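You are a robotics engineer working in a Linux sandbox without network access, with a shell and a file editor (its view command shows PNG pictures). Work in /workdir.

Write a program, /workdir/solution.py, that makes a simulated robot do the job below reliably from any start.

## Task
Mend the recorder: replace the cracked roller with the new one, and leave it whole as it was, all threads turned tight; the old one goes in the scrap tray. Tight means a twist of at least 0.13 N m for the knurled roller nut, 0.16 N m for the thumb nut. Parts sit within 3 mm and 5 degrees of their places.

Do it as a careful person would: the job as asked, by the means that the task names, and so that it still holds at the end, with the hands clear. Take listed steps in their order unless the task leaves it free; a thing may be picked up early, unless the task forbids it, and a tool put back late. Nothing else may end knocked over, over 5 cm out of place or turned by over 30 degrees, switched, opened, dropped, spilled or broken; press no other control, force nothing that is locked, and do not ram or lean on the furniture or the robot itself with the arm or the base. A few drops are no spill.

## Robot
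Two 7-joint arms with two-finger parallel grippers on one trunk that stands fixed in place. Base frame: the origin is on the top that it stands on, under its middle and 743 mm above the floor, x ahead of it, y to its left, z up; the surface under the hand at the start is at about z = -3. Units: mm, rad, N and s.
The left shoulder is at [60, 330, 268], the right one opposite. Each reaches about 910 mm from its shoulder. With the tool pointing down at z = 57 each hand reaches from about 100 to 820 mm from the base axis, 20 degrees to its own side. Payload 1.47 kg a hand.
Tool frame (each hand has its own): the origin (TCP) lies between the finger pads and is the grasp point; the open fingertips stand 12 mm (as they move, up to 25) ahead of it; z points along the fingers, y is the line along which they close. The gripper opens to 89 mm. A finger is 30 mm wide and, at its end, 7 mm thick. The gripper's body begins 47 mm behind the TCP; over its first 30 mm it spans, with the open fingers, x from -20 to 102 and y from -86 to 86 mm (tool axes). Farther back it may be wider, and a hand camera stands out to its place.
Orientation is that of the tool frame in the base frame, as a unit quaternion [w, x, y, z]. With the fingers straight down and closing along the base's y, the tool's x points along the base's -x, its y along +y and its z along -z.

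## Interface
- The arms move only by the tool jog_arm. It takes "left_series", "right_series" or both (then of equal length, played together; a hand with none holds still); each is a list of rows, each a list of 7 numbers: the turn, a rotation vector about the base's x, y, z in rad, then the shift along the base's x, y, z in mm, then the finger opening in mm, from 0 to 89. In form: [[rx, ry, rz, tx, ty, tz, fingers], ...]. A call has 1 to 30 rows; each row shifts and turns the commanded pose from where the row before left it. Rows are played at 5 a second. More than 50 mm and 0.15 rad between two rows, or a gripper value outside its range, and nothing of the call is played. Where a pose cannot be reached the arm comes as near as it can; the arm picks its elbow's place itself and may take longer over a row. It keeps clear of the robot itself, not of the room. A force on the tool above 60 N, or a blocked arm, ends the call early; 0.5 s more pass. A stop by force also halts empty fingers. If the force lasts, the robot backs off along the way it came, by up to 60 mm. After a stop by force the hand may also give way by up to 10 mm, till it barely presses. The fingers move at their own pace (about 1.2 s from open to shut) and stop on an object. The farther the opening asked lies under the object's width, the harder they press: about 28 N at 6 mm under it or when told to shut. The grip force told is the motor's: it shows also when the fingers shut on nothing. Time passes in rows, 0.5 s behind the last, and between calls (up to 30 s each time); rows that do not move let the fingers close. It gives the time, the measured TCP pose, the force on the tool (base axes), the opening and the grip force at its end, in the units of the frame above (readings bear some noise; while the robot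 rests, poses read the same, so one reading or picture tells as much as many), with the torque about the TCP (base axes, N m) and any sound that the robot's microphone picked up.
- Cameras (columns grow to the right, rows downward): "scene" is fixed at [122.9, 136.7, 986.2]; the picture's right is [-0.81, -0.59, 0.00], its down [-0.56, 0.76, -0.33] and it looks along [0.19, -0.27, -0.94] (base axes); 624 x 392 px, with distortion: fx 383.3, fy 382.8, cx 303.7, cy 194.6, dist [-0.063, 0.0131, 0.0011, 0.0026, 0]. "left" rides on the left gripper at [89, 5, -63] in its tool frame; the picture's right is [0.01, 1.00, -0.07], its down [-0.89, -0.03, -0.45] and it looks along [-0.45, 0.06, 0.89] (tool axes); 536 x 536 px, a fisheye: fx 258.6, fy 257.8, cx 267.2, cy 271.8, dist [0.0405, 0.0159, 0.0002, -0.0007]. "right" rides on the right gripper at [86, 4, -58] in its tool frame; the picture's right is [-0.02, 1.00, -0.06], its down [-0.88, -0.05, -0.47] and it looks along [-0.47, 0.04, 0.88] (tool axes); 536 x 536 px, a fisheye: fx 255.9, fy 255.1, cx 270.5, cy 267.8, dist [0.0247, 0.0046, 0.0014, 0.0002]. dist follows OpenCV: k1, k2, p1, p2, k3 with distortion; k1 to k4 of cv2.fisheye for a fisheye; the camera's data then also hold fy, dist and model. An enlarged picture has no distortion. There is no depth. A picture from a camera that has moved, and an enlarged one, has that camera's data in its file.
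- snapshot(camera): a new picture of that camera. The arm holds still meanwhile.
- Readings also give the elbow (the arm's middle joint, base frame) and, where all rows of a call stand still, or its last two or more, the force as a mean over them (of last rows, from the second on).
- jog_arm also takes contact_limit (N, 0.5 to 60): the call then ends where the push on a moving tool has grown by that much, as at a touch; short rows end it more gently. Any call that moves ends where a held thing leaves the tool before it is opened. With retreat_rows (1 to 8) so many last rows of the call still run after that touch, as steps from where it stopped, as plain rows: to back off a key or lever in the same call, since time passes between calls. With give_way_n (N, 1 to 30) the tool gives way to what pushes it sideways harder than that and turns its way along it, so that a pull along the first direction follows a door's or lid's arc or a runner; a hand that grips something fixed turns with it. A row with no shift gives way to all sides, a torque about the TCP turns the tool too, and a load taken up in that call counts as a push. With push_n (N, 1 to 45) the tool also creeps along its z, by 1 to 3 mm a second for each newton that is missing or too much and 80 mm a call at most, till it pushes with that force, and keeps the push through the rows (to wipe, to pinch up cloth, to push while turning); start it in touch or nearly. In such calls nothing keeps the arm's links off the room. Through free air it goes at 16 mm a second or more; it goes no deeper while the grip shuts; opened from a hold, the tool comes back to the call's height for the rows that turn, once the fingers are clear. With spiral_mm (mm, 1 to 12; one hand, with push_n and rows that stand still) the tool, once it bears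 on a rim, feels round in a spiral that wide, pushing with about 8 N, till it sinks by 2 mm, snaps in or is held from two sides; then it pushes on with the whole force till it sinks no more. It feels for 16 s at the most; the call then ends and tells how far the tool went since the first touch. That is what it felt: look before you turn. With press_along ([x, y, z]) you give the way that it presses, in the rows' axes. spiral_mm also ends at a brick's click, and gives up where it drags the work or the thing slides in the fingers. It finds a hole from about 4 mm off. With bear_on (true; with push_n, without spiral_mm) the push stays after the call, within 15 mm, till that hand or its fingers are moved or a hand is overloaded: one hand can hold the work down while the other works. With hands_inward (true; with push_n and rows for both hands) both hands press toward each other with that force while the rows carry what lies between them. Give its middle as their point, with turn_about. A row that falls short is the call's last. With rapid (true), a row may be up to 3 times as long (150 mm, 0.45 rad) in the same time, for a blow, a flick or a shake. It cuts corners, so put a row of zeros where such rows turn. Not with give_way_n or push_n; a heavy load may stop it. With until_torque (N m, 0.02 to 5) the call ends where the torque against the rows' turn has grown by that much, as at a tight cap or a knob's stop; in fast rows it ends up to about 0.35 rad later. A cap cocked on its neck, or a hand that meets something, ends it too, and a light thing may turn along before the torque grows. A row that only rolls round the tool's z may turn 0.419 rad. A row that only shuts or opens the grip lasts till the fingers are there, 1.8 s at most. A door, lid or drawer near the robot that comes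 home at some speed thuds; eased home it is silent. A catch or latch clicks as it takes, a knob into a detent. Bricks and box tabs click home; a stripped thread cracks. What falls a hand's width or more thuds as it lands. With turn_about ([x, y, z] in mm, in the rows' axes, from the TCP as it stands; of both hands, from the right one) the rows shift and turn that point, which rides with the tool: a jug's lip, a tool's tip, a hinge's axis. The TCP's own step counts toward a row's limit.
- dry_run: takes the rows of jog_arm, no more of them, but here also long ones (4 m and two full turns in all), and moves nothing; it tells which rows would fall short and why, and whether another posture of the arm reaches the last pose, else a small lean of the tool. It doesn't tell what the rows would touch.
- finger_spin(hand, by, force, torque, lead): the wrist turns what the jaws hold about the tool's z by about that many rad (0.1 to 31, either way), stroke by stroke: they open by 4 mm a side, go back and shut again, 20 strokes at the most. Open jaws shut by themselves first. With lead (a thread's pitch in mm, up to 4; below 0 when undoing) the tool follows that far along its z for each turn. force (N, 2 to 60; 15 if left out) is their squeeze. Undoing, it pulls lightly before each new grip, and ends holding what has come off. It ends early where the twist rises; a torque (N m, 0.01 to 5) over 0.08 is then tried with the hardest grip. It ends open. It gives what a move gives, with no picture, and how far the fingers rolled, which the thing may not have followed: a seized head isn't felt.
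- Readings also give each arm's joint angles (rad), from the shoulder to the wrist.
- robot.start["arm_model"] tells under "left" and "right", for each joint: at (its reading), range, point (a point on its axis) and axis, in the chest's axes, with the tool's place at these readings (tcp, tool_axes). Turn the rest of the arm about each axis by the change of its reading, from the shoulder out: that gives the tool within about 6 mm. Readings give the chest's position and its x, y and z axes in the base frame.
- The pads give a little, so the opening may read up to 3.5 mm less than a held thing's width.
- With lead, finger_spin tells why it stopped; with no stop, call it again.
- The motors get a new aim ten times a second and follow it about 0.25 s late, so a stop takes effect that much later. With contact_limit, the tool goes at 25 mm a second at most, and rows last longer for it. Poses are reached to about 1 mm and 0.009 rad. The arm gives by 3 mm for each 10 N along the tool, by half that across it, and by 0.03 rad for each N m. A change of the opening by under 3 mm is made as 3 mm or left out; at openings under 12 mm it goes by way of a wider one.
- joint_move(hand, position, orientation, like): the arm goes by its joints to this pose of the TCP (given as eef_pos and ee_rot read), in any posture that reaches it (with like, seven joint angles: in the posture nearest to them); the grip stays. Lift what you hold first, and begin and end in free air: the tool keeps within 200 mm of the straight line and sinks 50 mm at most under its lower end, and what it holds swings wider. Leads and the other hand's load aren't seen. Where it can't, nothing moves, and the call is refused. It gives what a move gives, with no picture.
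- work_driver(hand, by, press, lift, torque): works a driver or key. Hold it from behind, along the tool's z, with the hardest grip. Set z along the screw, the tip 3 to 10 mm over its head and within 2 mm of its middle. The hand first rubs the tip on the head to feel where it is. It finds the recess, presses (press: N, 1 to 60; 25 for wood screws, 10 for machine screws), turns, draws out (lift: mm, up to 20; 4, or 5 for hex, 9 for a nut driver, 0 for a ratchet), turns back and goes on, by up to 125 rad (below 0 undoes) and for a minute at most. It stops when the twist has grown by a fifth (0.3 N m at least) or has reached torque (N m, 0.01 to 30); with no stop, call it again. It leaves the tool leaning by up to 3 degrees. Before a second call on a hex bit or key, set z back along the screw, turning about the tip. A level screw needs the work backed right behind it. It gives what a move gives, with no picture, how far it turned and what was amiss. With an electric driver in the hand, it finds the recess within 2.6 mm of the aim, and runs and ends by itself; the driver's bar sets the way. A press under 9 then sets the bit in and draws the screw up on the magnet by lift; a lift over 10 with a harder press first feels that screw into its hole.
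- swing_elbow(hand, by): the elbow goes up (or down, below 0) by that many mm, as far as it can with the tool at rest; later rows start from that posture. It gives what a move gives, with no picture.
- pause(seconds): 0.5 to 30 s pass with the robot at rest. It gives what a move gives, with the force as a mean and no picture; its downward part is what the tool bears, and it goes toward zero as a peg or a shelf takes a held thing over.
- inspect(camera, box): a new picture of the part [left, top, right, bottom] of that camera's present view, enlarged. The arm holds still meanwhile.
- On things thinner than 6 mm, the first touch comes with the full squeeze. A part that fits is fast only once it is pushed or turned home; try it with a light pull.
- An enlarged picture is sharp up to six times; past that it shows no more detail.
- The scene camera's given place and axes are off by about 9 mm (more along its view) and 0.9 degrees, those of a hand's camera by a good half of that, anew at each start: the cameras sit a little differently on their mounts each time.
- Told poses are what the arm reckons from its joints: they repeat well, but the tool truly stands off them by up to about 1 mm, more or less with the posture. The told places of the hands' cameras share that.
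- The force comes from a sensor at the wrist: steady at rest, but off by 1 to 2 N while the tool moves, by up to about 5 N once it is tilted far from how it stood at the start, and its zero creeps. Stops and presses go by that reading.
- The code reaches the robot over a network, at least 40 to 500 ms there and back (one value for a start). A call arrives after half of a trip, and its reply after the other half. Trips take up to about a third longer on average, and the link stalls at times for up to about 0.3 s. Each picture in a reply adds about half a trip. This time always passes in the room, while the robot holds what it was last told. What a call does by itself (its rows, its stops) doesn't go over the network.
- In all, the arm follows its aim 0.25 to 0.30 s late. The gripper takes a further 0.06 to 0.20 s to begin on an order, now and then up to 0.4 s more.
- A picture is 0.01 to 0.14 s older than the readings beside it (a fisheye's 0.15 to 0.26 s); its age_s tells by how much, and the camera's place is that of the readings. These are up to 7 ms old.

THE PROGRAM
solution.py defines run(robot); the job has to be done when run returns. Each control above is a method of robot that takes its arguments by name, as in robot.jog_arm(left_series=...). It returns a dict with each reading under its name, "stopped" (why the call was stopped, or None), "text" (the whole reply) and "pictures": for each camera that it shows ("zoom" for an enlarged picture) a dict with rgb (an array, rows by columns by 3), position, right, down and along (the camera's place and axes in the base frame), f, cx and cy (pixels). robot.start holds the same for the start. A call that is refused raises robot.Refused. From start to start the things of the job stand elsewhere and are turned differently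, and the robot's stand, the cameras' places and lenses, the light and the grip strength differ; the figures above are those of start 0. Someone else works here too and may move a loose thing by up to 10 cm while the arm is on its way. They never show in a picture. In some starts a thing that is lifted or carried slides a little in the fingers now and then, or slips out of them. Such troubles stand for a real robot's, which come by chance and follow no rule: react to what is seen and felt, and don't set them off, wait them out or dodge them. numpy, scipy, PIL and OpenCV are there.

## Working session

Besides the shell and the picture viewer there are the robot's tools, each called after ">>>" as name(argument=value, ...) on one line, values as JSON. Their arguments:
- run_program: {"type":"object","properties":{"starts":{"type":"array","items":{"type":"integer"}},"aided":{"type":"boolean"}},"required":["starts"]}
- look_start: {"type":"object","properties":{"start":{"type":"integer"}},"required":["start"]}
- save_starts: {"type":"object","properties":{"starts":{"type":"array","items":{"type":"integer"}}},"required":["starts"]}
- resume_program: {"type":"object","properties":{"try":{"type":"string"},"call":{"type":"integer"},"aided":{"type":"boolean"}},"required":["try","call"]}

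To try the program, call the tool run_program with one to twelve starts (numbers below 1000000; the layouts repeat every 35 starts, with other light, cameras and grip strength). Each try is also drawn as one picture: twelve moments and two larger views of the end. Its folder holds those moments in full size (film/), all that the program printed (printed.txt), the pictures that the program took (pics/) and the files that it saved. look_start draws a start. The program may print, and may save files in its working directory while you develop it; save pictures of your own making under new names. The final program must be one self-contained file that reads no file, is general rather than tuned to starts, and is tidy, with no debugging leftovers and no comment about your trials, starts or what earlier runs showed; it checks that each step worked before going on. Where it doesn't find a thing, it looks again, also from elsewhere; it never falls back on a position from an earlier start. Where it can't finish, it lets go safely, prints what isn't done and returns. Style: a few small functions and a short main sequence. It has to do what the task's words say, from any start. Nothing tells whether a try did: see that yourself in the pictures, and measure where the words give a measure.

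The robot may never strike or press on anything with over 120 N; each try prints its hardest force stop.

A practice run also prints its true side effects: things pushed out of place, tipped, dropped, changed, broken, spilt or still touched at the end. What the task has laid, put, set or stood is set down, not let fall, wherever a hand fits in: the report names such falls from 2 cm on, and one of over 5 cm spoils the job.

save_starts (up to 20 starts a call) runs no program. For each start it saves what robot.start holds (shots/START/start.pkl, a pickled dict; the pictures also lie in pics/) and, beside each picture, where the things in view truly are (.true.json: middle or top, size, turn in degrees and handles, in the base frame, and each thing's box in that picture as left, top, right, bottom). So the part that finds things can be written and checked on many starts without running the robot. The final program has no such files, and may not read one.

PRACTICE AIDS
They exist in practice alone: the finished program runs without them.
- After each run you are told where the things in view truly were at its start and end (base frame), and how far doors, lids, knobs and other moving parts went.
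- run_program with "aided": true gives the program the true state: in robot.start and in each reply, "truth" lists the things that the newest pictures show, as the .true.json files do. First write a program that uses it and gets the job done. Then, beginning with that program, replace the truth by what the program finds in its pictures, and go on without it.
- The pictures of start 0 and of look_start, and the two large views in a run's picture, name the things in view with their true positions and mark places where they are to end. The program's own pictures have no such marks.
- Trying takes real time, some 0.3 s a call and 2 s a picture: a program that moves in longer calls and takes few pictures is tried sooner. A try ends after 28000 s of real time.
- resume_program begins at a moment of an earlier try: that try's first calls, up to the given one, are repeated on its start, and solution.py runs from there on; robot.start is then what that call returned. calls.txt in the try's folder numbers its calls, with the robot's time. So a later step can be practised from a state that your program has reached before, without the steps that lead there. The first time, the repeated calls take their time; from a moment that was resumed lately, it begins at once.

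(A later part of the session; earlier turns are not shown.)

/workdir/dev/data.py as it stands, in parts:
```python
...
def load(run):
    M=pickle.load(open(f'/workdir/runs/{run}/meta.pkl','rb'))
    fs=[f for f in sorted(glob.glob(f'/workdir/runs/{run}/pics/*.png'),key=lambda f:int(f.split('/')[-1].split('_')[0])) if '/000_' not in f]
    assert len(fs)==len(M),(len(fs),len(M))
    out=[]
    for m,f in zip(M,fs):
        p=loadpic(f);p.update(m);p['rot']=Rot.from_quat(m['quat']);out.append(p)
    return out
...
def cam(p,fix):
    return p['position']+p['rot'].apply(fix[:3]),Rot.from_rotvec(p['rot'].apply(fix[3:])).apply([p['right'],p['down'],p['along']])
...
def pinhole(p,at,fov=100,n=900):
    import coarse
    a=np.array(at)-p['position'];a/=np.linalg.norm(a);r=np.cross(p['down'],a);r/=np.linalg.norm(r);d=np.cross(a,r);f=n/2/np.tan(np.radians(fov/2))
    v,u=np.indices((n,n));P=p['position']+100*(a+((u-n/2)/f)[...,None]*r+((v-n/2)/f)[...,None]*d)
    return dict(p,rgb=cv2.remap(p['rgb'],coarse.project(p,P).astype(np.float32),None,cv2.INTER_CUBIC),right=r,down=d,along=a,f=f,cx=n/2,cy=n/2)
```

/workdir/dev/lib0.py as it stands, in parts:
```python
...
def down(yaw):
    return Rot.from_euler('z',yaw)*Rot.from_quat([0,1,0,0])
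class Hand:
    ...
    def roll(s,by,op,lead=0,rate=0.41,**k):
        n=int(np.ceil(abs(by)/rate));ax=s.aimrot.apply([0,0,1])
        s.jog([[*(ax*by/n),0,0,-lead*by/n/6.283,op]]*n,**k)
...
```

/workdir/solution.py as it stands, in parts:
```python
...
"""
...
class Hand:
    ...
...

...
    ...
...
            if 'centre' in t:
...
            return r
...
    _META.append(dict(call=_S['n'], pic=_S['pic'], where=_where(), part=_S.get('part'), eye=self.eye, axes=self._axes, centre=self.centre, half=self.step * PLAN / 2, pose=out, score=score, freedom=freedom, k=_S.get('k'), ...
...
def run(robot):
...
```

```bash
cd /workdir; cat > dev/main.py <<'E'
"""Replace a tape recorder's cracked pinch roller.

The left hand takes off the thumb nuts, the head cover, the roller nut and the washer and lays them on
the mat. The right hand puts the old roller in the scrap tray and fits the new one. The left hand then
puts everything back and turns the nuts tight. Parts are found by fitting their outlines to the hand
cameras' pictures; heights are found by touch. Units: mm, rad, N and N m.
"""
from collections import namedtuple
from itertools import product

import cv2
import numpy as np
from scipy import ndimage
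from scipy.optimize import least_squares, minimize
from scipy.spatial.transform import Rotation

UP = np.array([0.0, 0.0, 1.0])
PLAN = 480       # cells along each side of a plan view
MATCH = 0.42     # least score of an outline that counts as found
SWEEP = 2.85     # the wrist is used up to this angle either way
PITCH = 1.0      # of all three threads
HOVER = 22       # gap under the fingertips for a close look


class Trouble(Exception):
    """A step did not work."""


# ---------------------------------------------------------------- shapes

def arc(radius, depth=0.0, start=-180, end=180, step=10):
    angles = np.radians(np.arange(start, end + 1, step))
    return np.c_[radius * np.cos(angles), radius * np.sin(angles), np.full(len(angles), -depth)]


def strokes(*curves):
    return np.concatenate([np.stack([curve[:-1], curve[1:]], 1) for curve in curves])


def pin_outline(radius, depth):
    """A threaded pin that stands out of a round edge of that radius."""
    side = np.linspace([0, 3, -1.5], [0, 3, -6.5], 7)
    return strokes(arc(2, step=20), arc(3, 1.3, 60, 300, 20), side, side * [1, -1, 1], arc(radius, depth, -140, 140))


def cover_outline():
    quarter = (np.linspace([26.8, 0, 0], [26.8, 86, 0], 8), np.linspace([0, 86, 0], [26.8, 86, 0], 8),
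               np.linspace([13.1, 0, 0], [13.1, 52, 0], 4), arc(3.9, 0, -90, 90, 30) + [0, 72.5, 0])
    return strokes(*[curve * [x, y, 1] for curve in quarter for x in (1, -1) for y in (1, -1)])


# Sizes hold for a recorder with its posts SPAN apart and are scaled to the one that is found.
# Outlines count from the middle of the top, and round ones have their x toward the camera.
# `spare` is how much of the part is left under the fingertips.
Shape = namedtuple("Shape", "outline width length height spare")
THUMB_NUT = Shape(strokes(arc(9.58), arc(11.64, 2.06), arc(11.7, 4.2, -60, 60)), 23.5, 23.5, 13.1, 2.5)
ROLLER_NUT = Shape(strokes(arc(7.6), arc(9.65, 2.05)), 19.4, 19.4, 11.1, 2.5)
WASHER = Shape(strokes(arc(13.6, 0.55, 90, 270), arc(13.6, 4.55, -90, 90), arc(4.1, step=20)), 27.2, 27.2, 5.0, 1.2)
ROLLER = Shape(strokes(arc(16.18, 0.6, 90, 270), arc(16.1, 17.2, -80, 80), arc(6.83, 0.4)), 32.3, 32.3, 17.2, 5.0)
COVER = Shape(cover_outline(), 53.6, 172.0, 27.0, 10.0)
SPAN, SPINDLE_Y = 145.0, -30.1
NUT_TOP, COVER_TOP, STUD_TOP, SPINDLE_TOP, REEL_TOP, DECK_TOP = 129.0, 115.9, 124.0, 101.0, 82.0, 67.0


def unit(vector):
    return vector / np.linalg.norm(vector)


def bearing(vector):
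    return np.arctan2(vector[1], vector[0])


def apart(a, b):
    return np.linalg.norm(a[:2] - b[:2])


def wrapped(angle):
    return (angle + np.pi) % (2 * np.pi) - np.pi


def placed(points, pose):
    """Points carried to a pose, which is x, y, z, yaw and the tilts about x and y."""
    return points @ Rotation.from_euler("zxy", pose[3:]).as_matrix().T + pose[:3]


def rim(pose, half_x, half_y):
    """Points all round a level rectangle."""
    corners = np.array([[1, 1, 0], [1, -1, 0], [-1, -1, 0], [-1, 1, 0]]) * [half_x, half_y, 0]
    return placed(np.linspace(corners, np.roll(corners, 1, 0), 60).reshape(-1, 3), pose)


def within(edge, point):
    """How far a point lies inside a rim; below 0 if outside."""
    return cv2.pointPolygonTest(cv2.convexHull(np.float32(edge[:, :2])), point[:2].tolist(), True)


# ---------------------------------------------------------------- seeing

class Plan:
    """A picture redrawn as seen from above, true to scale on the level of `centre`."""

    def __init__(self, picture, eye, axes, centre, half):
        self.eye, self.centre, self.step = eye, np.array(centre), 2 * half / PLAN
        self.blur = max(0.8, 0.18 / self.step)
        rays = (self.point(np.dstack(np.indices((PLAN, PLAN)))) - eye) @ axes.T
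        pixels = rays[..., :2] / np.maximum(rays[..., 2:], 1) * picture["f"] + [picture["cx"], picture["cy"]]
        self.rgb = cv2.remap(np.float32(picture["rgb"]), np.float32(pixels - 0.5), None, cv2.INTER_LINEAR,
                             borderMode=cv2.BORDER_REPLICATE)

    def point(self, cells):
        return self.centre + (np.asarray(cells) - PLAN / 2) * self.step @ np.eye(3)[:2]

    def edges(self, blur):
        """Edges as complex numbers: twice their direction, and their strength against their surroundings."""
        along_x, along_y = np.gradient(cv2.GaussianBlur(np.sqrt(self.rgb + 8), (0, 0), blur), axis=(0, 1))
        slope = (along_x + 1j * along_y) * blur
        energy = (np.abs(slope) ** 2).sum(-1) + 1e-9
        around = 3 * cv2.GaussianBlur(energy, (0, 0), 2.5 * blur) + 0.08 ** 2
        return np.complex64(-(slope ** 2).sum(-1) / np.sqrt(energy * around))

    def trace(self, outline, pose):
        """The cells on which an outline's strokes fall, and their directions in the form of edges()."""
        rays = placed(outline, pose) - self.eye
        ends = self.eye - self.centre + rays * (self.centre[2] - self.eye[2]) / rays[..., 2:]
        run = (ends[:, 1] - ends[:, 0]) @ [1, 1j, 0]
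        return ends.mean(1)[:, :2] / self.step + PLAN / 2, np.exp(2j * np.angle(run))

    def scan(self, outline, reach, yaws=None, sizes=(1.0,)):
        """The likeliest poses of an outline within `reach` of the centre, each with its size, best first."""
        field, span, found = self.edges(2 * self.blur), int(reach / self.step), []
        for yaw, size in product([bearing(self.eye - self.centre)] if yaws is None else yaws, sizes):
            cells, directions = self.trace(outline * size, np.r_[self.centre, yaw, 0, 0])
            stencil = np.zeros_like(field)
            np.add.at(stencil, tuple(np.clip(cells.round().astype(int), 0, PLAN - 1).T), directions)
            pair = [np.dstack([f.real, f.imag]) for f in (field, stencil[span:-span, span:-span])]
            scores = cv2.matchTemplate(*pair, cv2.TM_CCORR)
            peaks = (scores == cv2.dilate(scores, np.ones((25, 25)))) & (scores >= 0.6 * scores.max() - 1)
            found += [(scores[i, j], np.r_[self.point(np.r_[i, j] - span + PLAN / 2), yaw, 0, 0], size)
                      for i, j in np.argwhere(peaks)]
        return [item[1:] for item in sorted(found, key=lambda item: -item[0])]

    def refine(self, outline, pose, freedom):
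        """An outline's best pose and its score. `freedom` weighs x, y, distance, yaw and the tilts."""
        ways = np.eye(6)
        ways[2, :3] = unit(pose[:3] - self.eye)
        ways = (ways * np.c_[list(freedom)])[np.nonzero(freedom)]

        def misfit(change):
            cells, directions = self.trace(outline, pose + change @ ways)
            return -(ndimage.map_coordinates(field, cells.T, order=1) / directions).real.mean()

        for blur in (2 * self.blur, self.blur):
            field, simplex = self.edges(blur), np.eye(len(ways) + 1, len(ways), -1) * blur * self.step
            best = minimize(misfit, simplex[0], method="Nelder-Mead",
                            options={"initial_simplex": simplex, "xatol": 0.005, "fatol": 0.001})
            pose = pose + best.x @ ways
        return pose, -best.fun


def spot(hand, outline, near, reach, yaws=None, sizes=(1.0,)):
    """The pose and size of an outline on the level of `near`, or (None, None) if it isn't seen."""
    extent = np.linalg.norm(outline, axis=-1).max() * max(sizes) - 0.4 * outline[..., 2].min()
    plan = hand.look(near, extent + reach + 2)
    pose, size = plan.scan(outline, reach, yaws, sizes)[0]
    pose, score = plan.refine(outline * size, pose, [1, 1, 0, 0 if yaws is None else 1 / extent, 0, 0])
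    return (pose, size) if score >= MATCH else (None, None)


# ---------------------------------------------------------------- moving

def fingertips(opening):
    """How far the fingertips stand ahead of the TCP."""
    return np.sqrt(55 ** 2 - (opening / 2 - 9) ** 2) - 30


class Hand:
    """One arm with its fingers pointing down. It steers `point`, which rides at `offset` in the tool's axes."""

    def __init__(self, robot, side):
        self.robot, self.side, self.sign = robot, side, 1 if side == "left" else -1
        self.offset, self.jaws, self.load = np.zeros(3), 89, None
        self.camera_shift, self.camera_turn = np.zeros(3), np.zeros(3)
        self.recorder, self.parts, self.tray = None, [], np.empty((0, 3))
        self.read(robot.start)
        self.lens = robot.start["pictures"][side]
        self.eye = self.tool.inv().apply(self.lens["position"] - self.tcp)
        self.axes = self.tool.inv().apply([self.lens[axis] for axis in ("right", "down", "along")])

    def read(self, reply):
        self.tcp, quaternion, self.opening, moment, joints = (
            np.array(reply[f"{self.side}_{name}"]) for name in ("eef_pos", "ee_rot", "opening", "moment", "joint angles"))
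        self.tool = Rotation.from_quat(np.roll(quaternion, -1))
        self.yaw, self.wrist, self.twist = bearing(self.tool.apply([-1, 0, 0])), self.sign * joints[6], moment[2]

    @property
    def point(self):
        return self.tcp + self.tool.apply(self.offset)

    def jog(self, rows, **options):
        """Play rows of turns and shifts; true if they were stopped early."""
        rows = np.c_[rows, np.full(len(rows), self.jaws)].tolist()
        for first in range(0, len(rows), 30):
            reply = self.robot.jog_arm(**{f"{self.side}_series": rows[first:first + 30]}, **options)
            self.read(reply)
            if self.load and self.opening < self.load.width - 5:
                part, self.load = self.load, None
                part.pose[:2] = self.point[:2]
                raise Trouble(f"the {part.name} slipped out of the fingers")
            if reply["stopped"]:
                return True
        return False

    def grip(self, opening):
        self.jaws = opening
        self.jog(np.zeros((1, 6)))

    def move(self, point, turn=0.0, step=45, rate=0.4, **options):
        """Go straight to a point while turning about it; true if stopped early."""
        count = int(max(np.linalg.norm(point - self.point) / step, abs(turn) / rate)) + 1
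        yaws = np.c_[np.linspace(self.yaw, self.yaw + turn, count + 1)[1:]]
        tools = Rotation.concatenate([self.tool, Rotation.from_euler("z", yaws) * Rotation.from_quat([0, 1, 0, 0])])
        path = np.linspace(self.point, point, count + 1) - tools.apply(self.offset)
        stopped = self.jog(np.c_[(tools[1:] * tools[:-1].inv()).as_rotvec(), np.diff(path, axis=0)], **options)
        if not options and np.linalg.norm(point - self.point) > 6:
            raise Trouble(f"the {self.side} hand did not get to {np.round(point)}")
        return stopped

    def feel(self, rise, step, limit=3):
        """Go straight up or down; true if something held the hand back."""
        count = int(abs(rise) / step) + 1
        return self.jog([np.r_[0, 0, 0, UP * rise / count]] * count, contact_limit=limit)

    def touch(self, level, beyond=6):
        """Go down to a touch; tells how far above `level` it came."""
        if self.point[2] < level + 6 or not self.feel(level + 4 - self.point[2], 4, 4):
            self.feel(level - beyond - self.point[2], 1.5)
        return self.point[2] - level

    def settle(self, point):
        """Come down on a point in short moves, each of which makes good the error of the last."""
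        if any(self.move(point + UP * gap, step=4, contact_limit=4) for gap in (5, 2, 0)):
            raise Trouble(f"something is in the way of the {self.side} hand")

    def rise(self, level):
        if self.point[2] < level - 3:
            self.move(np.r_[self.point[:2], level])

    def wrist_at(self, point, yaw):
        """The wrist's angle with the hand at that place and yaw."""
        shoulder = self.robot.start["arm_model"][self.side]["point"][0]
        return wrapped(self.wrist + yaw - self.yaw + bearing(self.tcp - shoulder) - bearing(point - shoulder))

    def travel(self, point, yaw):
        """Go up, across above the recorder, and down."""
        level = max(point[2], self.recorder.at(0, 0, NUT_TOP)[2] + 40 if self.recorder else 0)
        self.rise(level)
        self.move(np.r_[point[:2], level], self.wrist_at(point, yaw) - self.wrist_at(point, self.yaw), rate=0.3)
        if point[2] < level:
            self.move(point)

    def withdraw(self):
        self.rise(240)
        self.move(np.array([360, 400 * self.sign, 330]))

    def look(self, centre, half):
        """A plan of the square that reaches `half` each way from a point."""
        corners = rim(np.r_[centre, 0, 0, 0], half, half)
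        rays = (self.tool.inv().apply(corners - self.tcp) - self.eye) @ self.axes.T
        sideways = np.linalg.norm(rays[:, :2], axis=1, keepdims=True)
        pixels = rays[:, :2] / sideways * np.arctan2(sideways, rays[:, 2:]) * self.lens["f"]
        pixels = np.clip(pixels + [self.lens["cx"], self.lens["cy"]], 0, len(self.lens["rgb"]) - 1)
        box = np.r_[pixels.min(0), pixels.max(0) + 1].astype(int).tolist()
        picture = self.robot.inspect(camera=self.side, box=box)["pictures"]["zoom"]
        axes = Rotation.from_rotvec(self.tool.apply(self.camera_turn)).apply(
            [picture[axis] for axis in ("right", "down", "along")])
        return Plan(picture, picture["position"] + self.tool.apply(self.camera_shift), axes, centre, half)


# ---------------------------------------------------------------- the recorder and its parts

class Recorder:
    """The recorder's frame: on the mat under the cover's middle, x to the rear, y to the left."""

    def __init__(self, cover_top, yaw, scale):
        self.yaw, self.scale = yaw, scale
        self.pose = np.r_[cover_top - UP * COVER_TOP * scale, yaw, 0, 0]
        self.case = rim(np.r_[self.at(52, 0, REEL_TOP), yaw, 0, 0], 136 * scale, 162 * scale)

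    def at(self, x, y, z):
        return placed(np.array([x, y, z]) * self.scale, self.pose)


class Part:
    """A part, the hand that works it, and its seat: its pins' y, its top's height and the ring under it."""

    def __init__(self, name, hand, shape, pins, top, ring, rest, twist=0.0):
        recorder, scale = hand.recorder, hand.recorder.scale
        self.name, self.hand, self.twist, self.round = name, hand, twist, shape.width == shape.length
        self.outline, self.width, self.length, self.height, self.spare = (size * scale for size in shape)
        self.pins = [recorder.at(0, y, SPINDLE_TOP if y == SPINDLE_Y else STUD_TOP) for y in pins]
        self.pin_outline = pin_outline(*ring) * scale
        self.seat = np.r_[recorder.at(0, np.mean(pins), top), recorder.yaw, 0, 0]
        self.rest = np.r_[recorder.at(*rest, shape.height), recorder.yaw, 0, 0]
        self.pose = self.seat.copy()
        self.open = self.width + (9 if self.round else 14)
        self.offset = np.array([0, 0, fingertips(self.width) + self.spare - self.height])
        hand.parts.append(self)

    def on_pin(self):
        return apart(self.pose, self.seat) < 6

    def yaws(self, degrees):
        return None if self.round else self.pose[3] + np.radians(np.arange(-degrees, degrees + 1))


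def survey(hand):
    """Find the recorder by its head cover."""
    for x, y in ((290, 60), (290, -60), (290, 180), (400, 60)):
        hand.travel(np.array([x + 60, y, 340]), 0)
        pose, size = spot(hand, COVER.outline, np.array([x, y, 125]), 110,
                          np.radians(np.arange(-30, 31, 1.5)), np.arange(0.84, 1.19, 0.025))
        if pose is not None:
            return Recorder(pose[:3], pose[3], size)
    raise Trouble("the recorder was not found")


def camera_error(sightings, nuts):
    """The camera's shift and turn on its mount, and the nuts' places, that make the sighted rays meet."""
    def unpack(x):
        return x[:3], x[3:6] / 500, np.c_[x[6:].reshape(2, 2), nuts[:, 2]]

    def misses(x):
        shift, turn, tops = unpack(x)
        return np.concatenate([x[:6] / 50] + [
            np.cross(tops[i] - eye - tool.apply(shift), Rotation.from_rotvec(tool.apply(turn)).apply(ray))
            for i, eye, tool, ray in sightings])

    return unpack(least_squares(misses, np.r_[np.zeros(6), nuts[:, :2].ravel()], loss="soft_l1", f_scale=0.15).x)


def calibrate(hand, rough):
    """Sight both thumb nuts from four sides and touch one: that fixes the hand's camera and the recorder."""
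    nuts, sightings = np.array([rough.at(0, y, NUT_TOP) for y in (-SPAN / 2, SPAN / 2)]), []
    for quarter in range(4):
        hand.travel(nuts.mean(0) + UP * (100, 65)[quarter % 2], rough.yaw + hand.sign * quarter * np.pi / 2)
        for i, nut in enumerate(nuts):
            plan = hand.look(nut, 48)
            pose, size = plan.scan(THUMB_NUT.outline, 30, sizes=np.arange(0.72, 1.3, 0.03))[0]
            pose, score = plan.refine(THUMB_NUT.outline * size, pose, [1, 1, 8, 0, 0, 0])
            if score >= MATCH:
                sightings.append((i, plan.eye, hand.tool, unit(pose[:3] - plan.eye)))
    if len(sightings) < 6:
        raise Trouble("the thumb nuts were not seen clearly")
    shift, turn, nuts = camera_error(sightings, nuts)
    hand.grip(0)
    hand.move(nuts[0] + UP * (fingertips(0) + 25))
    lift = UP * hand.touch(nuts[0, 2] + fingertips(0), 25)
    hand.rise(hand.point[2] + 30)
    hand.camera_shift, hand.camera_turn = shift - lift, turn
    scale = apart(*nuts) / SPAN
    hand.recorder = Recorder(nuts.mean(0) + lift - UP * THUMB_NUT.height * scale,
                             bearing(nuts[1] - nuts[0]) - np.pi / 2, scale)


def overlook(hand, point, half, attempt=0):
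    """A wide plan round a point, from above; each attempt looks from another place."""
    hand.travel(np.r_[point[0] + 70 - 35 * attempt, point[1] - 25 * attempt * hand.sign, 230], 0)
    return hand.look(point, half)


def find_tray(hand):
    """The middle of the scrap tray's floor. The tray is the large red patch beside the recorder."""
    middle = hand.tray.mean(0) if len(hand.tray) else hand.recorder.at(110, -290, 22)
    for attempt in (0, 0, 1, 2):
        plan = overlook(hand, middle, 170, attempt)
        red, green, _ = np.moveaxis(plan.rgb, -1, 0)
        labels, _ = ndimage.label(ndimage.binary_closing(red > 2.4 * green + 15, iterations=3))
        patch = np.argwhere(labels == 1 + np.bincount(labels.ravel(), minlength=2)[1:].argmax())
        if len(patch) * plan.step ** 2 > 1500:
            centre, size, angle = cv2.minAreaRect(np.float32(plan.point(patch)[:, :2]))
            middle, last = np.r_[centre, middle[2]], middle
            if apart(middle, last) < 40 and 55 < min(size) <= max(size) < 135:
                hand.tray = rim(np.r_[middle, np.radians(angle), 0, 0], size[0] / 2 - 2, size[1] / 2 - 2)
                return middle - UP * 18
    raise Trouble("the scrap tray was not found")


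def roomy_yaw(part, pose):
    """The hand's yaw that leaves the most room round the gripper when it holds a part at that pose."""
    hand = part.hand
    others = [rim(p.pose, p.width / 2, p.length / 2) for p in hand.parts if p is not part and not p.on_pin()]
    things = np.vstack([hand.recorder.case, hand.tray, *others,
                        np.linspace(hand.recorder.at(235, -40, 250), hand.recorder.at(235, -480, 250), 80)])
    things = things - pose[:3] + UP * (part.height - part.spare)
    half = part.open / 2
    tiers = ((-2, -15, 15, half + 9), (10, -15, 15, half + 13), (25, -17, 17, half + 20),
             (44, -20, 20, half + 35), (66, -22, 115, 86))

    def merit(yaw):
        x, y, z = Rotation.from_euler("z", np.pi - yaw).apply(things).T
        room = min(np.maximum(np.maximum(back - x, x - front), abs(y) - side)[z > level].min(initial=10)
                   for level, back, front, side in tiers)
        return room - abs(wrapped(yaw - square)) - 99 * (abs(hand.wrist_at(pose[:3], yaw)) > SWEEP)

    square = pose[3] - np.pi / 2
    return max(square + np.radians(np.arange(0, 360, 10 if part.round and apart(pose, part.seat) > 6 else 180)), key=merit)


def hover(part, pose):
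    part.hand.travel(pose[:3] + UP * (HOVER + max(part.height - part.spare, 10)), roomy_yaw(part, pose))


def look_closely(part, pose):
    """Hover over a place and, if the part is there, note exactly where."""
    hover(part, pose)
    seen, _ = spot(part.hand, part.outline, pose[:3], 10, None if part.round else pose[3] + np.radians(np.arange(-8, 9)))
    if seen is not None:
        part.pose = np.r_[seen[:3], pose[3:]] if part.round else seen
    return seen is not None


def locate(part):
    """Find a part: where it was last, or else anywhere round that place. Ends hovering over it."""
    hand, recorder = part.hand, part.hand.recorder
    hand.offset, hand.jaws = part.offset, part.open
    if look_closely(part, part.pose):
        return
    for attempt, level in product(range(3), (0, DECK_TOP, REEL_TOP)):
        near = np.r_[part.pose[:2], recorder.at(0, 0, level)[2] + part.height]
        plan = overlook(hand, near, 135 + part.length / 2, attempt)
        for guess, _ in plan.scan(part.outline, 125, part.yaws(90))[:4 if part.round else 1]:
            taken = any(apart(guess, p.pose) < 12 and abs(guess[2] - p.pose[2]) < 30 for p in hand.parts if p is not part)
            if taken or (within(recorder.case, guess) > 0) != (level > 0):
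                continue
            seen, _ = spot(hand, part.outline, guess[:3], 5, None if part.round else [guess[3]])
            if seen is not None and look_closely(part, np.r_[seen[:3], part.pose[3:]] if part.round else seen):
                return
    raise Trouble(f"the {part.name} was not found")


def find_seat(part):
    """Measure where the pins that take a part stand now."""
    hand = part.hand
    hand.offset, hand.jaws = part.offset, 89
    for pin in part.pins:
        for yaw in (-np.pi / 2, 0, np.pi):
            hand.travel(pin + UP * (HOVER + part.height + 5), hand.recorder.yaw + yaw)
            seen, _ = spot(hand, part.pin_outline, pin, 7)
            if seen is not None:
                pin[:] = seen[:3]
                break
        else:
            raise Trouble(f"the pin for the {part.name} was not found")
    part.seat[:2] = np.mean(part.pins, 0)[:2]
    if not part.round:
        part.seat[3] = bearing(part.pins[1] - part.pins[0]) - np.pi / 2


def check_hold(part):
    """See how the part sits in the fingers, and steer by the middle of its top from here on."""
    hand = part.hand
    plan = hand.look(hand.point, part.length / 2 + part.height * part.round + 14)
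    pose, _ = plan.scan(part.outline, 10, None if part.round else [hand.yaw + np.pi / 2])[0]
    level, level_score = plan.refine(part.outline, pose, [1, 1, 0, 0, 0, 0])
    free, free_score = plan.refine(part.outline, level, [1, 1, 5, 0, 2 / part.length, 2 / part.length])
    if level_score < max(MATCH, free_score - 0.2):
        raise Trouble(f"the {part.name} has shifted in the fingers")
    hand.offset = hand.tool.inv().apply(level[:3] - hand.tcp)


# ---------------------------------------------------------------- handling

def grasp(part):
    part.hand.grip(0)
    if not -4.5 < part.hand.opening - part.width < 2:
        raise Trouble(f"the fingers missed the {part.name}")


def release(part):
    part.hand.load = None
    part.hand.grip(part.open)
    part.hand.offset = part.offset


def stroke(nut, to, **options):
    """Turn a gripped nut along its thread till the wrist is at `to`; true if stopped early."""
    hand, start = nut.hand, nut.hand.wrist
    stopped = hand.move(hand.point + UP * PITCH * (to - start) / (2 * np.pi), to - start, **options)
    nut.pose[2] += PITCH * (hand.wrist - start) / (2 * np.pi)
    return stopped


def regrip(nut, at):
    """Let go of a nut, swing the wrist to `at` and grip again; tells the twist read with open fingers."""
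    release(nut)
    nut.hand.move(nut.pose[:3], at - nut.hand.wrist)
    idle = nut.hand.twist
    grasp(nut)
    return idle


def unscrew(nut):
    """Undo a nut till a light pull lifts it."""
    for count in range(16):
        regrip(nut, -SWEEP)
        stroke(nut, SWEEP)
        if nut.pose[2] > nut.seat[2] + 5 and not nut.hand.feel(6, 1.2):
            return
    raise Trouble(f"the {nut.name} does not come off")


def screw_down(nut):
    """Start a nut that rests on its pin, and run it down till it meets its seat."""
    hand = nut.hand
    hand.move(hand.point - UP * 1.5)
    stroke(nut, -SWEEP)
    if not hand.feel(6, 1.2):
        raise Trouble(f"the {nut.name}'s thread did not take")
    for count in range(16):
        nut.pose[2] = max(nut.pose[2], nut.seat[2] + PITCH / 2)
        regrip(nut, SWEEP)
        if stroke(nut, -SWEEP, rate=0.4 if nut.pose[2] > nut.seat[2] + 3 else 0.2, until_torque=0.06):
            return
    raise Trouble(f"the {nut.name} does not meet its seat")


def tighten(nut):
    """Turn a seated nut on in small steps till it holds well over the twist asked."""
    hand, most = nut.hand, 0
    idle = regrip(nut, SWEEP)
    for count in range(24):
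        stroke(nut, hand.wrist - 0.05)
        most = max(most, hand.twist - idle)
        if most >= 1.45 * nut.twist:
            break
    if most < nut.twist:
        raise Trouble(f"the {nut.name} took only {most:.2f} N m")
    print(f"The {nut.name} is tight at {most:.2f} N m.")


def pick_up(part):
    """Take a part from wherever it is, and lift it clear."""
    hand = part.hand
    if not hand.load:
        locate(part)
        if part.on_pin():
            hand.move(part.pose[:3] + UP * (part.height + 2))
            hand.settle(part.pose[:3])
        else:
            hand.settle(part.pose[:3] + UP * part.height)
            error = hand.touch(part.pose[2] - part.spare + fingertips(part.open) - fingertips(part.width))
            if error > 3:
                raise Trouble(f"the fingers cannot get down beside the {part.name}")
            hand.move(part.pose[:3] + UP * error)
        unscrew(part) if part.twist and part.on_pin() else grasp(part)
        hand.load = part
    if apart(hand.point, part.seat) < 10 and hand.feel(part.pins[0][2] + part.height + 8 - hand.point[2], 3, 8):
        release(part)
        raise Trouble(f"the {part.name} sticks on its pin")


def set_down(part, pose):
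    """Lower the held part till it stands, and let go."""
    hover(part, pose)
    part.hand.touch(pose[2], 15)
    part.pose = np.r_[part.hand.point, pose[3:]]
    release(part)


def take_off(part):
    pick_up(part)
    set_down(part, part.rest)
    locate(part)


def scrap(roller):
    hand = roller.hand
    if hand.load:
        take_off(roller)
    floor = find_tray(hand)
    pick_up(roller)
    set_down(roller, np.r_[floor + UP * roller.height, roller.seat[3:]])
    locate(roller)
    find_tray(hand)
    if within(hand.tray, roller.pose) < roller.width / 3:
        raise Trouble(f"the {roller.name} is not in the tray")


def put_on(part):
    hand = part.hand
    if hand.load or part.on_pin():
        take_off(part)
    find_seat(part)
    pick_up(part)
    entry = np.r_[part.seat[:2], part.pins[0][2] + part.height]
    hand.travel(entry + UP * HOVER, roomy_yaw(part, part.seat))
    if part.twist:
        hand.move(hand.point, SWEEP - hand.wrist)
    check_hold(part)
    hand.settle(entry + UP * 3)
    if part.twist:
        if abs(hand.touch(entry[2])) > 4:
            raise Trouble(f"the {part.name} missed its pin")
        part.pose = np.r_[entry[:2], hand.point[2], part.seat[3:]]
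        screw_down(part)
        tighten(part)
    else:
        hand.feel(part.seat[2] - 3 - hand.point[2], 2, 4)
        if hand.point[2] > part.seat[2] + 1.5:
            hand.jog(np.zeros((5, 6)), push_n=6, spiral_mm=4)
        if hand.point[2] > part.seat[2] + 2:
            raise Trouble(f"the {part.name} does not go home")
    release(part)
    part.pose = part.seat.copy()
    if not look_closely(part, part.seat) or apart(part.pose, part.seat) > 2:
        raise Trouble(f"the {part.name} does not sit right")


def persist(step, part):
    """Do a step, starting it afresh a few times if it goes wrong."""
    for attempt in range(4):
        try:
            return step(part)
        except Trouble as trouble:
            print(f"Trying again: {trouble}.")
    step(part)


def mend(left, right):
    right.withdraw()
    calibrate(left, survey(left))
    left.withdraw()
    calibrate(right, left.recorder)
    right.withdraw()
    kept = [Part("right thumb nut", left, THUMB_NUT, [-SPAN / 2], NUT_TOP, (3.9, 8.1), (160, 215), 0.16),
            Part("left thumb nut", left, THUMB_NUT, [SPAN / 2], NUT_TOP, (3.9, 8.1), (160, 255), 0.16),
            Part("head cover", left, COVER, [-SPAN / 2, SPAN / 2], COVER_TOP, (5.0, 10.5), (85, 277)),
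            Part("roller nut", left, ROLLER_NUT, [SPINDLE_Y], 105.3, (13.6, 7.3), (160, 295), 0.13),
            Part("washer", left, WASHER, [SPINDLE_Y], 94.2, (6.8, 12.2), (160, 335))]
    old = Part("cracked roller", right, ROLLER, [SPINDLE_Y], 89.2, (12.1, 29.0), (20, -230))
    new = Part("new roller", right, ROLLER, [SPINDLE_Y], 89.2, (12.1, 29.0), (80, -240))
    new.pose = new.rest.copy()
    for part in kept:
        persist(take_off, part)
    left.withdraw()
    persist(scrap, old)
    persist(put_on, new)
    right.withdraw()
    for part in reversed(kept):
        persist(put_on, part)


def run(robot):
    hands = Hand(robot, "left"), Hand(robot, "right")
    try:
        mend(*hands)
        print("The recorder is mended.")
    except (Trouble, robot.Refused) as trouble:
        print(f"The recorder is not mended: {trouble}.")
    for hand in hands:
        hand.withdraw()
E
cat > dev/debug.py <<'E'


# ======== practice harness ========
import pickle, sys, traceback, time
np.set_printoptions(precision=2, suppress=True, linewidth=250)
_LOG = open('log.txt', 'w'); _S = dict(n=0, pic=0, truth=[], t=0); _META = []
def _log(*a): print(*a, file=_LOG, flush=True)
def _where():
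    f = sys._getframe(2); out = []
    while f:
        n = f.f_code.co_name
        if n in ('mend', 'run'): break
        if not n.startswith(('_', '<')) and n not in ('jog', 'persist'): out.append(n)
        f = f.f_back
    return '>'.join(out[::-1])
class _Robot:
    def __init__(s, r): s._r = r; s.start = r.start; s.Refused = r.Refused; s.seen = set(); s._truth(r.start)
    def _truth(s, r):
        _S['truth'] = r.get('truth') or _S['truth']
        for t in r.get('truth') or []:
            if 'centre' in t:
                line = f"      TRUE {t['name']} {t['centre']} yaw {t['yaw']} tilt {t['tilt']} {t['foot_top_z']}"
                if line not in s.seen: s.seen.add(line); _log(line)
    def __getattr__(s, name):
        def _call(**k):
            r = getattr(s._r, name)(**k); _S['n'] += 1; _S['t'] = r.get('t', _S['t'])
            if name == 'inspect': _log(_S['n'], _where(), k['box'], r['pictures']['zoom']['rgb'].shape[:2]); s._truth(r); return r
            d = 'left' if 'left_series' in k or k.get('hand') == 'left' else 'right'; g = lambda n: r[f'{d}_{n}']
            z = Rotation.from_quat(np.roll(g('ee_rot'), -1)).apply([0, 0, 1])
            extra = [l[:110] for l in r['text'].split('\n') if l and not l.startswith(('t:', 'left_', 'right_', 'chest', 'right joints', 'left joints'))]
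            _log(_S['n'], r['t'], d[0], _where(), g('eef_pos'), 'tl', (z[:2] * 1000).round().astype(int), 'j7', g('joint angles')[6], 'op', g('opening'), 'F', g('wrist_force'), 'Mz', g('moment')[2], *extra)
            return r
        return _call
_refine = Plan.refine
def _ref(self, outline, pose, freedom):
    out, score = _refine(self, outline, pose, freedom); _S['pic'] += 1
    _log('   fit', _S['pic'], out[:3], 'd', out[:3] - self.centre, 'ang', np.degrees(out[3:]).round(1), 'score %.2f' % score)
    im = np.clip(255 * (self.rgb / 255) ** .7, 0, 255).astype(np.uint8).copy()
    for c in self.trace(outline, out)[0]: cv2.circle(im, (int(np.clip(c[1], -1e4, 1e4) * 16), int(np.clip(c[0], -1e4, 1e4) * 16)), 20, (0, 255, 0), -1, cv2.LINE_AA, 4)
    cv2.putText(im, f"{_S['pic']} {score:.2f}", (4, 26), 0, .9, (0, 255, 255), 2); cv2.imwrite(f"fit_{_S['pic']:03d}.jpg", im[..., ::-1])
    _META.append(dict(call=_S['n'], pic=_S['pic'], where=_where(), part=_S.get('part'), eye=self.eye, axes=self._axes, centre=self.centre, half=self.step * PLAN / 2, pose=out, score=score, freedom=freedom, k=_S.get('k'), truth=_S['truth']))
    return out, score
Plan.refine = _ref
_init = Plan.__init__
def _ini(self, picture, eye, axes, centre, half): _init(self, picture, eye, axes, centre, half); self._axes = axes
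Plan.__init__ = _ini
_persist = persist
def persist(step, part, *a):
    _S['part'] = getattr(part, 'name', ''); _log('=====', step.__name__, _S['part'], 'call', _S['n'], 't', _S['t'], 'seat', getattr(part, 'seat', '')); return _persist(step, part, *a)
_calibrate = calibrate
def calibrate(hand, *a):
    _calibrate(hand, *a); _S['k'] = hand.recorder.scale
    _log('CAL', hand.side, hand.camera_shift, np.degrees(hand.camera_turn), hand.recorder.pose, 'k %.4f' % hand.recorder.scale)
_tinit = Trouble.__init__
def _ti(self, m): _tinit(self, m); _log('TROUBLE', m)
Trouble.__init__ = _ti
_run = run
def run(robot):
    t0 = time.time()
    try: _run(_Robot(robot))
    except BaseException: _log(traceback.format_exc()); raise
    finally: pickle.dump(_META, open('meta.pkl', 'wb')); print('calls', _S['n'], 't', _S['t'], 'real %.0f' % (time.time() - t0))
E
cat dev/main.py dev/debug.py > solution.py; cd /tmp && python3 -c "
import sys;sys.path.insert(0,'/workdir/dev')
from data import *;from main import *
import time
C=pickle.load(open('/workdir/dev/cal13.pkl','rb'))
for s in (1,2,3,8,15,32):
    p=[p for p in load(f'013_start{s}') if p['tag']=='survey'][0];c=np.array([290,60,125.]);q=pinhole(p,c)
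    class H: look=staticmethod(lambda n,h:Plan(q,*cam(q,np.zeros(6)),n,h))
    t=time.time();pl=H.look(c,220);pose,size=pl.scan(COVER.outline,110,np.radians(np.arange(-30,31,1.5)),np.arange(.84,1.19,.025))[0];print(pl.refine(COVER.outline*size,pose,[1,1,0,.01,0,0]),size,C[s,'left'][1].mean(0),time.time()-t)
"
```

```text
(array([2.54406723e+02, 1.29809501e+02, 1.25000000e+02, 4.06710240e-02,
       0.00000000e+00, 0.00000000e+00]), np.float64(0.4766616399714358)) 1.0900000000000003 [254.63745694 125.14459868 141.        ] 6.255757093429565
(array([ 3.04472228e+02,  9.24963613e+01,  1.25000000e+02, -1.21780075e-01,
        0.00000000e+00,  0.00000000e+00]), np.float64(0.5357621472494591)) 0.9650000000000001 [306.42472918  97.59102461 133.1       ] 6.3736350536346436
(array([3.04222637e+02, 1.42459354e+02, 1.25000000e+02, 1.82350751e-01,
       0.00000000e+00, 0.00000000e+00]), np.float64(0.4863796616937195)) 1.0150000000000001 [294.63420082 140.28112856 138.1       ] 6.660688161849976
(array([2.81084019e+02, 1.28089060e+02, 1.25000000e+02, 2.14828342e-01,
       0.00000000e+00, 0.00000000e+00]), np.float64(0.5366678936697389)) 1.1150000000000002 [285.51986019 125.21642114 149.7       ] 6.233266115188599
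(array([ 3.15966561e+02,  4.02019145e+01,  1.25000000e+02, -1.30156031e-01,
        0.00000000e+00,  0.00000000e+00]), np.float64(0.5079856600056342)) 0.9900000000000001 [321.24022528  42.15857168 134.1       ] 6.189867258071899
(array([ 2.90152852e+02,  6.23086737e+01,  1.25000000e+02, -1.24247089e-01,
        0.00000000e+00,  0.00000000e+00]), np.float64(0.5030936252044352)) 0.9900000000000001 [294.37468598  64.39134846 136.2       ] 6.259974956512451
```

>>> run_program(starts=[0,3,8], aided=true)

```text
start 0: the program ran to its end; ended at 17 s after 9 calls; force stops 0; side effects: none; picture: runs/014_start0/film.png
truly, at the start (base frame, mm): new roller middle [386.0, -210.0, 17.0], turned -66.0 degrees; head cover middle [311.0, 34.0, 110.0], turned -92.0 degrees; thumb nut middle [314.0, 107.0, 131.0], turned -92.0 degrees; thumb nut middle [308.0, -38.0, 131.0], turned -92.0 degrees; scrap tray top [435.0, -278.0, 12.0], turned 72.0 degrees; scrap tray middle [435.0, -278.0, 19.0], turned 72.0 degrees; recorder middle [364.0, 32.0, 70.0], turned -92.0 degrees; leaflet middle [622.0, -229.0, 130.0], turned -92.0 degrees; recorder work board middle [368.0, 32.0, 3.0], turned -92.0 degrees
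truly, at the end (base frame, mm): new roller middle [386.0, -210.0, 17.0], turned -66.0 degrees; head cover middle [311.0, 34.0, 110.0], turned -92.0 degrees; thumb nut middle [314.0, 107.0, 131.0], turned -92.0 degrees; thumb nut middle [308.0, -38.0, 131.0], turned -92.0 degrees; scrap tray top [435.0, -278.0, 12.0], turned 72.0 degrees; scrap tray middle [435.0, -278.0, 19.0], turned 72.0 degrees; leaflet middle [622.0, -229.0, 130.0], turned -92.0 degrees; snare drum second tension screw middle [363.0, 595.0, -39.0], turned to -0.0 degrees (shut 0.0, open 360.0)
truly, parts that move: snare drum second tension screw turns from 0 (shut) to 360 (open) degrees: -0 at the start, -0 to -0 on the way, -0 at the end
The recorder is not mended: row 1 steps farther than a row can; nothing moved.
calls 8 t 16.9 real 27

start 3: the program ran to its end; ended at 18 s after 10 calls; force stops 0; side effects: none; picture: runs/014_start3/film.png
truly, at the start (base frame, mm): new roller middle [436.0, -57.0, 15.0], turned -4.0 degrees; head cover middle [295.0, 141.0, 111.0], turned -79.0 degrees; thumb nut middle [281.0, 213.0, 131.0], turned -79.0 degrees; thumb nut middle [309.0, 68.0, 131.0], turned -79.0 degrees; scrap tray top [508.0, -127.0, 10.0], turned 111.0 degrees; recorder middle [347.0, 150.0, 70.0], turned -79.0 degrees; recorder work board middle [352.0, 151.0, 1.0], turned -79.0 degrees; scrap tray middle [508.0, -127.0, 17.0], turned 111.0 degrees; leaflet middle [658.0, -45.0, 128.0], turned -79.0 degrees
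truly, at the end (base frame, mm): new roller middle [436.0, -57.0, 15.0], turned -4.0 degrees; head cover middle [295.0, 141.0, 111.0], turned -79.0 degrees; thumb nut middle [281.0, 213.0, 131.0], turned -79.0 degrees; thumb nut middle [309.0, 68.0, 131.0], turned -79.0 degrees; scrap tray top [508.0, -127.0, 10.0], turned 111.0 degrees; recorder middle [347.0, 150.0, 70.0], turned -79.0 degrees; recorder work board middle [352.0, 151.0, 1.0], turned -79.0 degrees; scrap tray middle [508.0, -127.0, 17.0], turned 111.0 degrees
The recorder is not mended: row 1 steps farther than a row can; nothing moved.
calls 9 t 18.1 real 28

start 8: the program ran to its end; ended at 23 s after 9 calls; force stops 0; side effects: none; picture: runs/014_start8/film.png
truly, at the start (base frame, mm): new roller middle [422.0, -81.0, 21.0], turned -118.0 degrees; head cover middle [285.0, 125.0, 121.0], turned -78.0 degrees; thumb nut middle [269.0, 201.0, 142.0], turned -78.0 degrees; thumb nut middle [302.0, 49.0, 142.0], turned -78.0 degrees; scrap tray top [427.0, -171.0, 15.0], turned -75.0 degrees; recorder middle [340.0, 137.0, 78.0], turned -78.0 degrees; scrap tray middle [427.0, -171.0, 23.0], turned -75.0 degrees; recorder work board middle [345.0, 138.0, 5.0], turned -78.0 degrees; leaflet middle [657.0, -49.0, 132.0], turned -78.0 degrees
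truly, at the end (base frame, mm): new roller middle [422.0, -81.0, 21.0], turned -118.0 degrees; head cover middle [285.0, 125.0, 121.0], turned -78.0 degrees; thumb nut middle [269.0, 201.0, 142.0], turned -78.0 degrees; thumb nut middle [302.0, 49.0, 142.0], turned -78.0 degrees; scrap tray top [427.0, -171.0, 15.0], turned -75.0 degrees; recorder middle [340.0, 137.0, 78.0], turned -78.0 degrees; scrap tray middle [427.0, -171.0, 23.0], turned -75.0 degrees; recorder work board middle [345.0, 138.0, 5.0], turned -78.0 degrees
The recorder is not mended: row 1 steps farther than a row can; nothing moved.
calls 8 t 22.6 real 32
```

```bash
cd /workdir; grep -v TRUE runs/014_start0/log.txt | cut -c1-200; cat > solution.py <<'E'
import numpy as np
def run(robot):
    s=1;out=[]
    for name,r in [('pure',[0,0,0,0,0]),('rx.002',[.002,0,0,0,0]),('rx.008',[.008,0,0,0,0]),('rx.02',[.02,0,0,0,0]),('rx.05',[.05,0,0,0,0]),('x.3',[0,0,.3,0,0]),('x.9',[0,0,.9,0,0]),('x2',[0,0,2,0,0]),('x4.5',[0,0,4.5,0,0]),('x15',[0,0,15,0,0]),('z3',[0,0,0,0,3]),('z15',[0,0,0,0,15])]:
        row=np.array([r[0],r[1],.4,*r[2:]])
        try: robot.jog_arm(left_series=[[*map(float,row),89],[*map(float,-row),89]]);out.append(name+' ok')
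        except robot.Refused as e: out.append(name+' NO')
    print(out)
E
```

```text
1 2.0 r withdraw>move [360.7, -399.5, 330.4] tl [ 0 -2] j7 -2.765 op 88.8 F [0.5, 0.3, 0.4] Mz 0.0
2 3.1 l survey>travel>move [350.0, 59.8, 340.0] tl [2 0] j7 -2.361 op 88.8 F [-0.1, 0.2, 0.1] Mz 0.0
3 survey>spot>look [65, 0, 427, 340] (536, 536)
   fit 1 [305.88  29.74 125.  ] d [ 15.88 -30.26   0.  ] ang [-2.4  0.   0. ] score 0.53
4 11.1 l calibrate>calibrate>travel>move [305.6, 29.5, 238.9] tl [-2  4] j7 -2.286 op 88.8 F [-0.1, 0.0, 0.1] Mz 0.0
5 calibrate>calibrate>look [78, 214, 216, 333] (536, 536)
   fit 2 [305.88 -45.3  139.19] d [3.1  0.3  0.57] ang [135.7   0.    0. ] score 0.77
6 calibrate>calibrate>look [281, 215, 408, 333] (536, 536)
   fit 3 [313.71 106.82 137.96] d [ 4.72  1.75 -0.67] ang [-143.4    0.     0. ] score 0.75
7 15.3 l withdraw>move [360.2, 400.4, 329.4] tl [ 4 -2] j7 -2.913 op 88.8 F [-0.2, 0.0, 0.0] Mz 0.0
8 16.9 r withdraw>move [359.1, -400.8, 329.4] tl [ 0 -2] j7 -2.766 op 88.8 F [0.1, -0.1, 0.6] Mz 0.01
```

>>> run_program(starts=[0], aided=true)

```text
start 0: the program ran to its end; ended at 9 s after 12 calls; force stops 0; side effects: none; picture: runs/015_start0/film.png
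truly, at the start (base frame, mm): new roller middle [386.0, -210.0, 17.0], turned -66.0 degrees; head cover middle [311.0, 34.0, 110.0], turned -92.0 degrees; thumb nut middle [314.0, 107.0, 131.0], turned -92.0 degrees; thumb nut middle [308.0, -38.0, 131.0], turned -92.0 degrees; scrap tray top [435.0, -278.0, 12.0], turned 72.0 degrees; scrap tray middle [435.0, -278.0, 19.0], turned 72.0 degrees; recorder middle [364.0, 32.0, 70.0], turned -92.0 degrees; leaflet middle [622.0, -229.0, 130.0], turned -92.0 degrees; recorder work board middle [368.0, 32.0, 3.0], turned -92.0 degrees
truly, at the end (base frame, mm): new roller middle [386.0, -210.0, 17.0], turned -66.0 degrees; head cover middle [311.0, 34.0, 110.0], turned -92.0 degrees; thumb nut middle [314.0, 107.0, 131.0], turned -92.0 degrees; thumb nut middle [308.0, -38.0, 131.0], turned -92.0 degrees; scrap tray top [435.0, -278.0, 12.0], turned 72.0 degrees; scrap tray middle [435.0, -278.0, 19.0], turned 72.0 degrees; recorder middle [364.0, 32.0, 70.0], turned -92.0 degrees; leaflet middle [622.0, -229.0, 130.0], turned -92.0 degrees; recorder work board middle [368.0, 32.0, 3.0], turned -92.0 degrees
['pure ok', 'rx.002 ok', 'rx.008 ok', 'rx.02 ok', 'rx.05 ok', 'x.3 ok', 'x.9 ok', 'x2 ok', 'x4.5 NO', 'x15 NO', 'z3 NO', 'z15 NO']
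```

```bash
cd /workdir; cat > dev/ed.py <<'E'
def edit(*pairs,f='/workdir/dev/main.py'):
    s=open(f).read()
    for a,b in zip(pairs[::2],pairs[1::2]):
        assert s.count(a)==1,(s.count(a),a)
        s=s.replace(a,b)
    open(f,'w').write(s)
    open('/workdir/solution.py','w').write(open('/workdir/dev/main.py').read()+open('/workdir/dev/debug.py').read())
    compile(s,f,'exec')
E
python3 - <<'E'
import sys;sys.path.insert(0,'dev')
from ed import edit
edit("""        count = int(max(np.linalg.norm(point - self.point) / step, abs(turn) / rate)) + 1
""","""        way = np.linalg.norm(point - self.point) + abs(turn) * np.linalg.norm(self.offset[:2])
        count = int(min(max(way / step, abs(turn) / 0.14), max(way / 1.7, abs(turn) / rate))) + 1
""",
"np.linspace([13.1, 0, 0], [13.1, 52, 0], 4), arc(3.9, 0, -90, 90, 30) + [0, 72.5, 0])","np.linspace([13.1, 0, 0], [13.1, 52, 0], 4))",
"""        self.rise(240)
        self.move(np.array([360, 400 * self.sign, 330]))""","""        self.travel(np.array([360, 400 * self.sign, 330]), self.sign * np.pi / 2)""",
"hand.travel(np.r_[point[0] + 70 - 35 * attempt, point[1] - 25 * attempt * hand.sign, 230], 0)",
"hand.travel(np.r_[point[0] + (0, -50, 40)[attempt], point[1] + 60 * hand.sign, 230], hand.sign * np.pi / 2)")
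E
```

```text
(no output)
```

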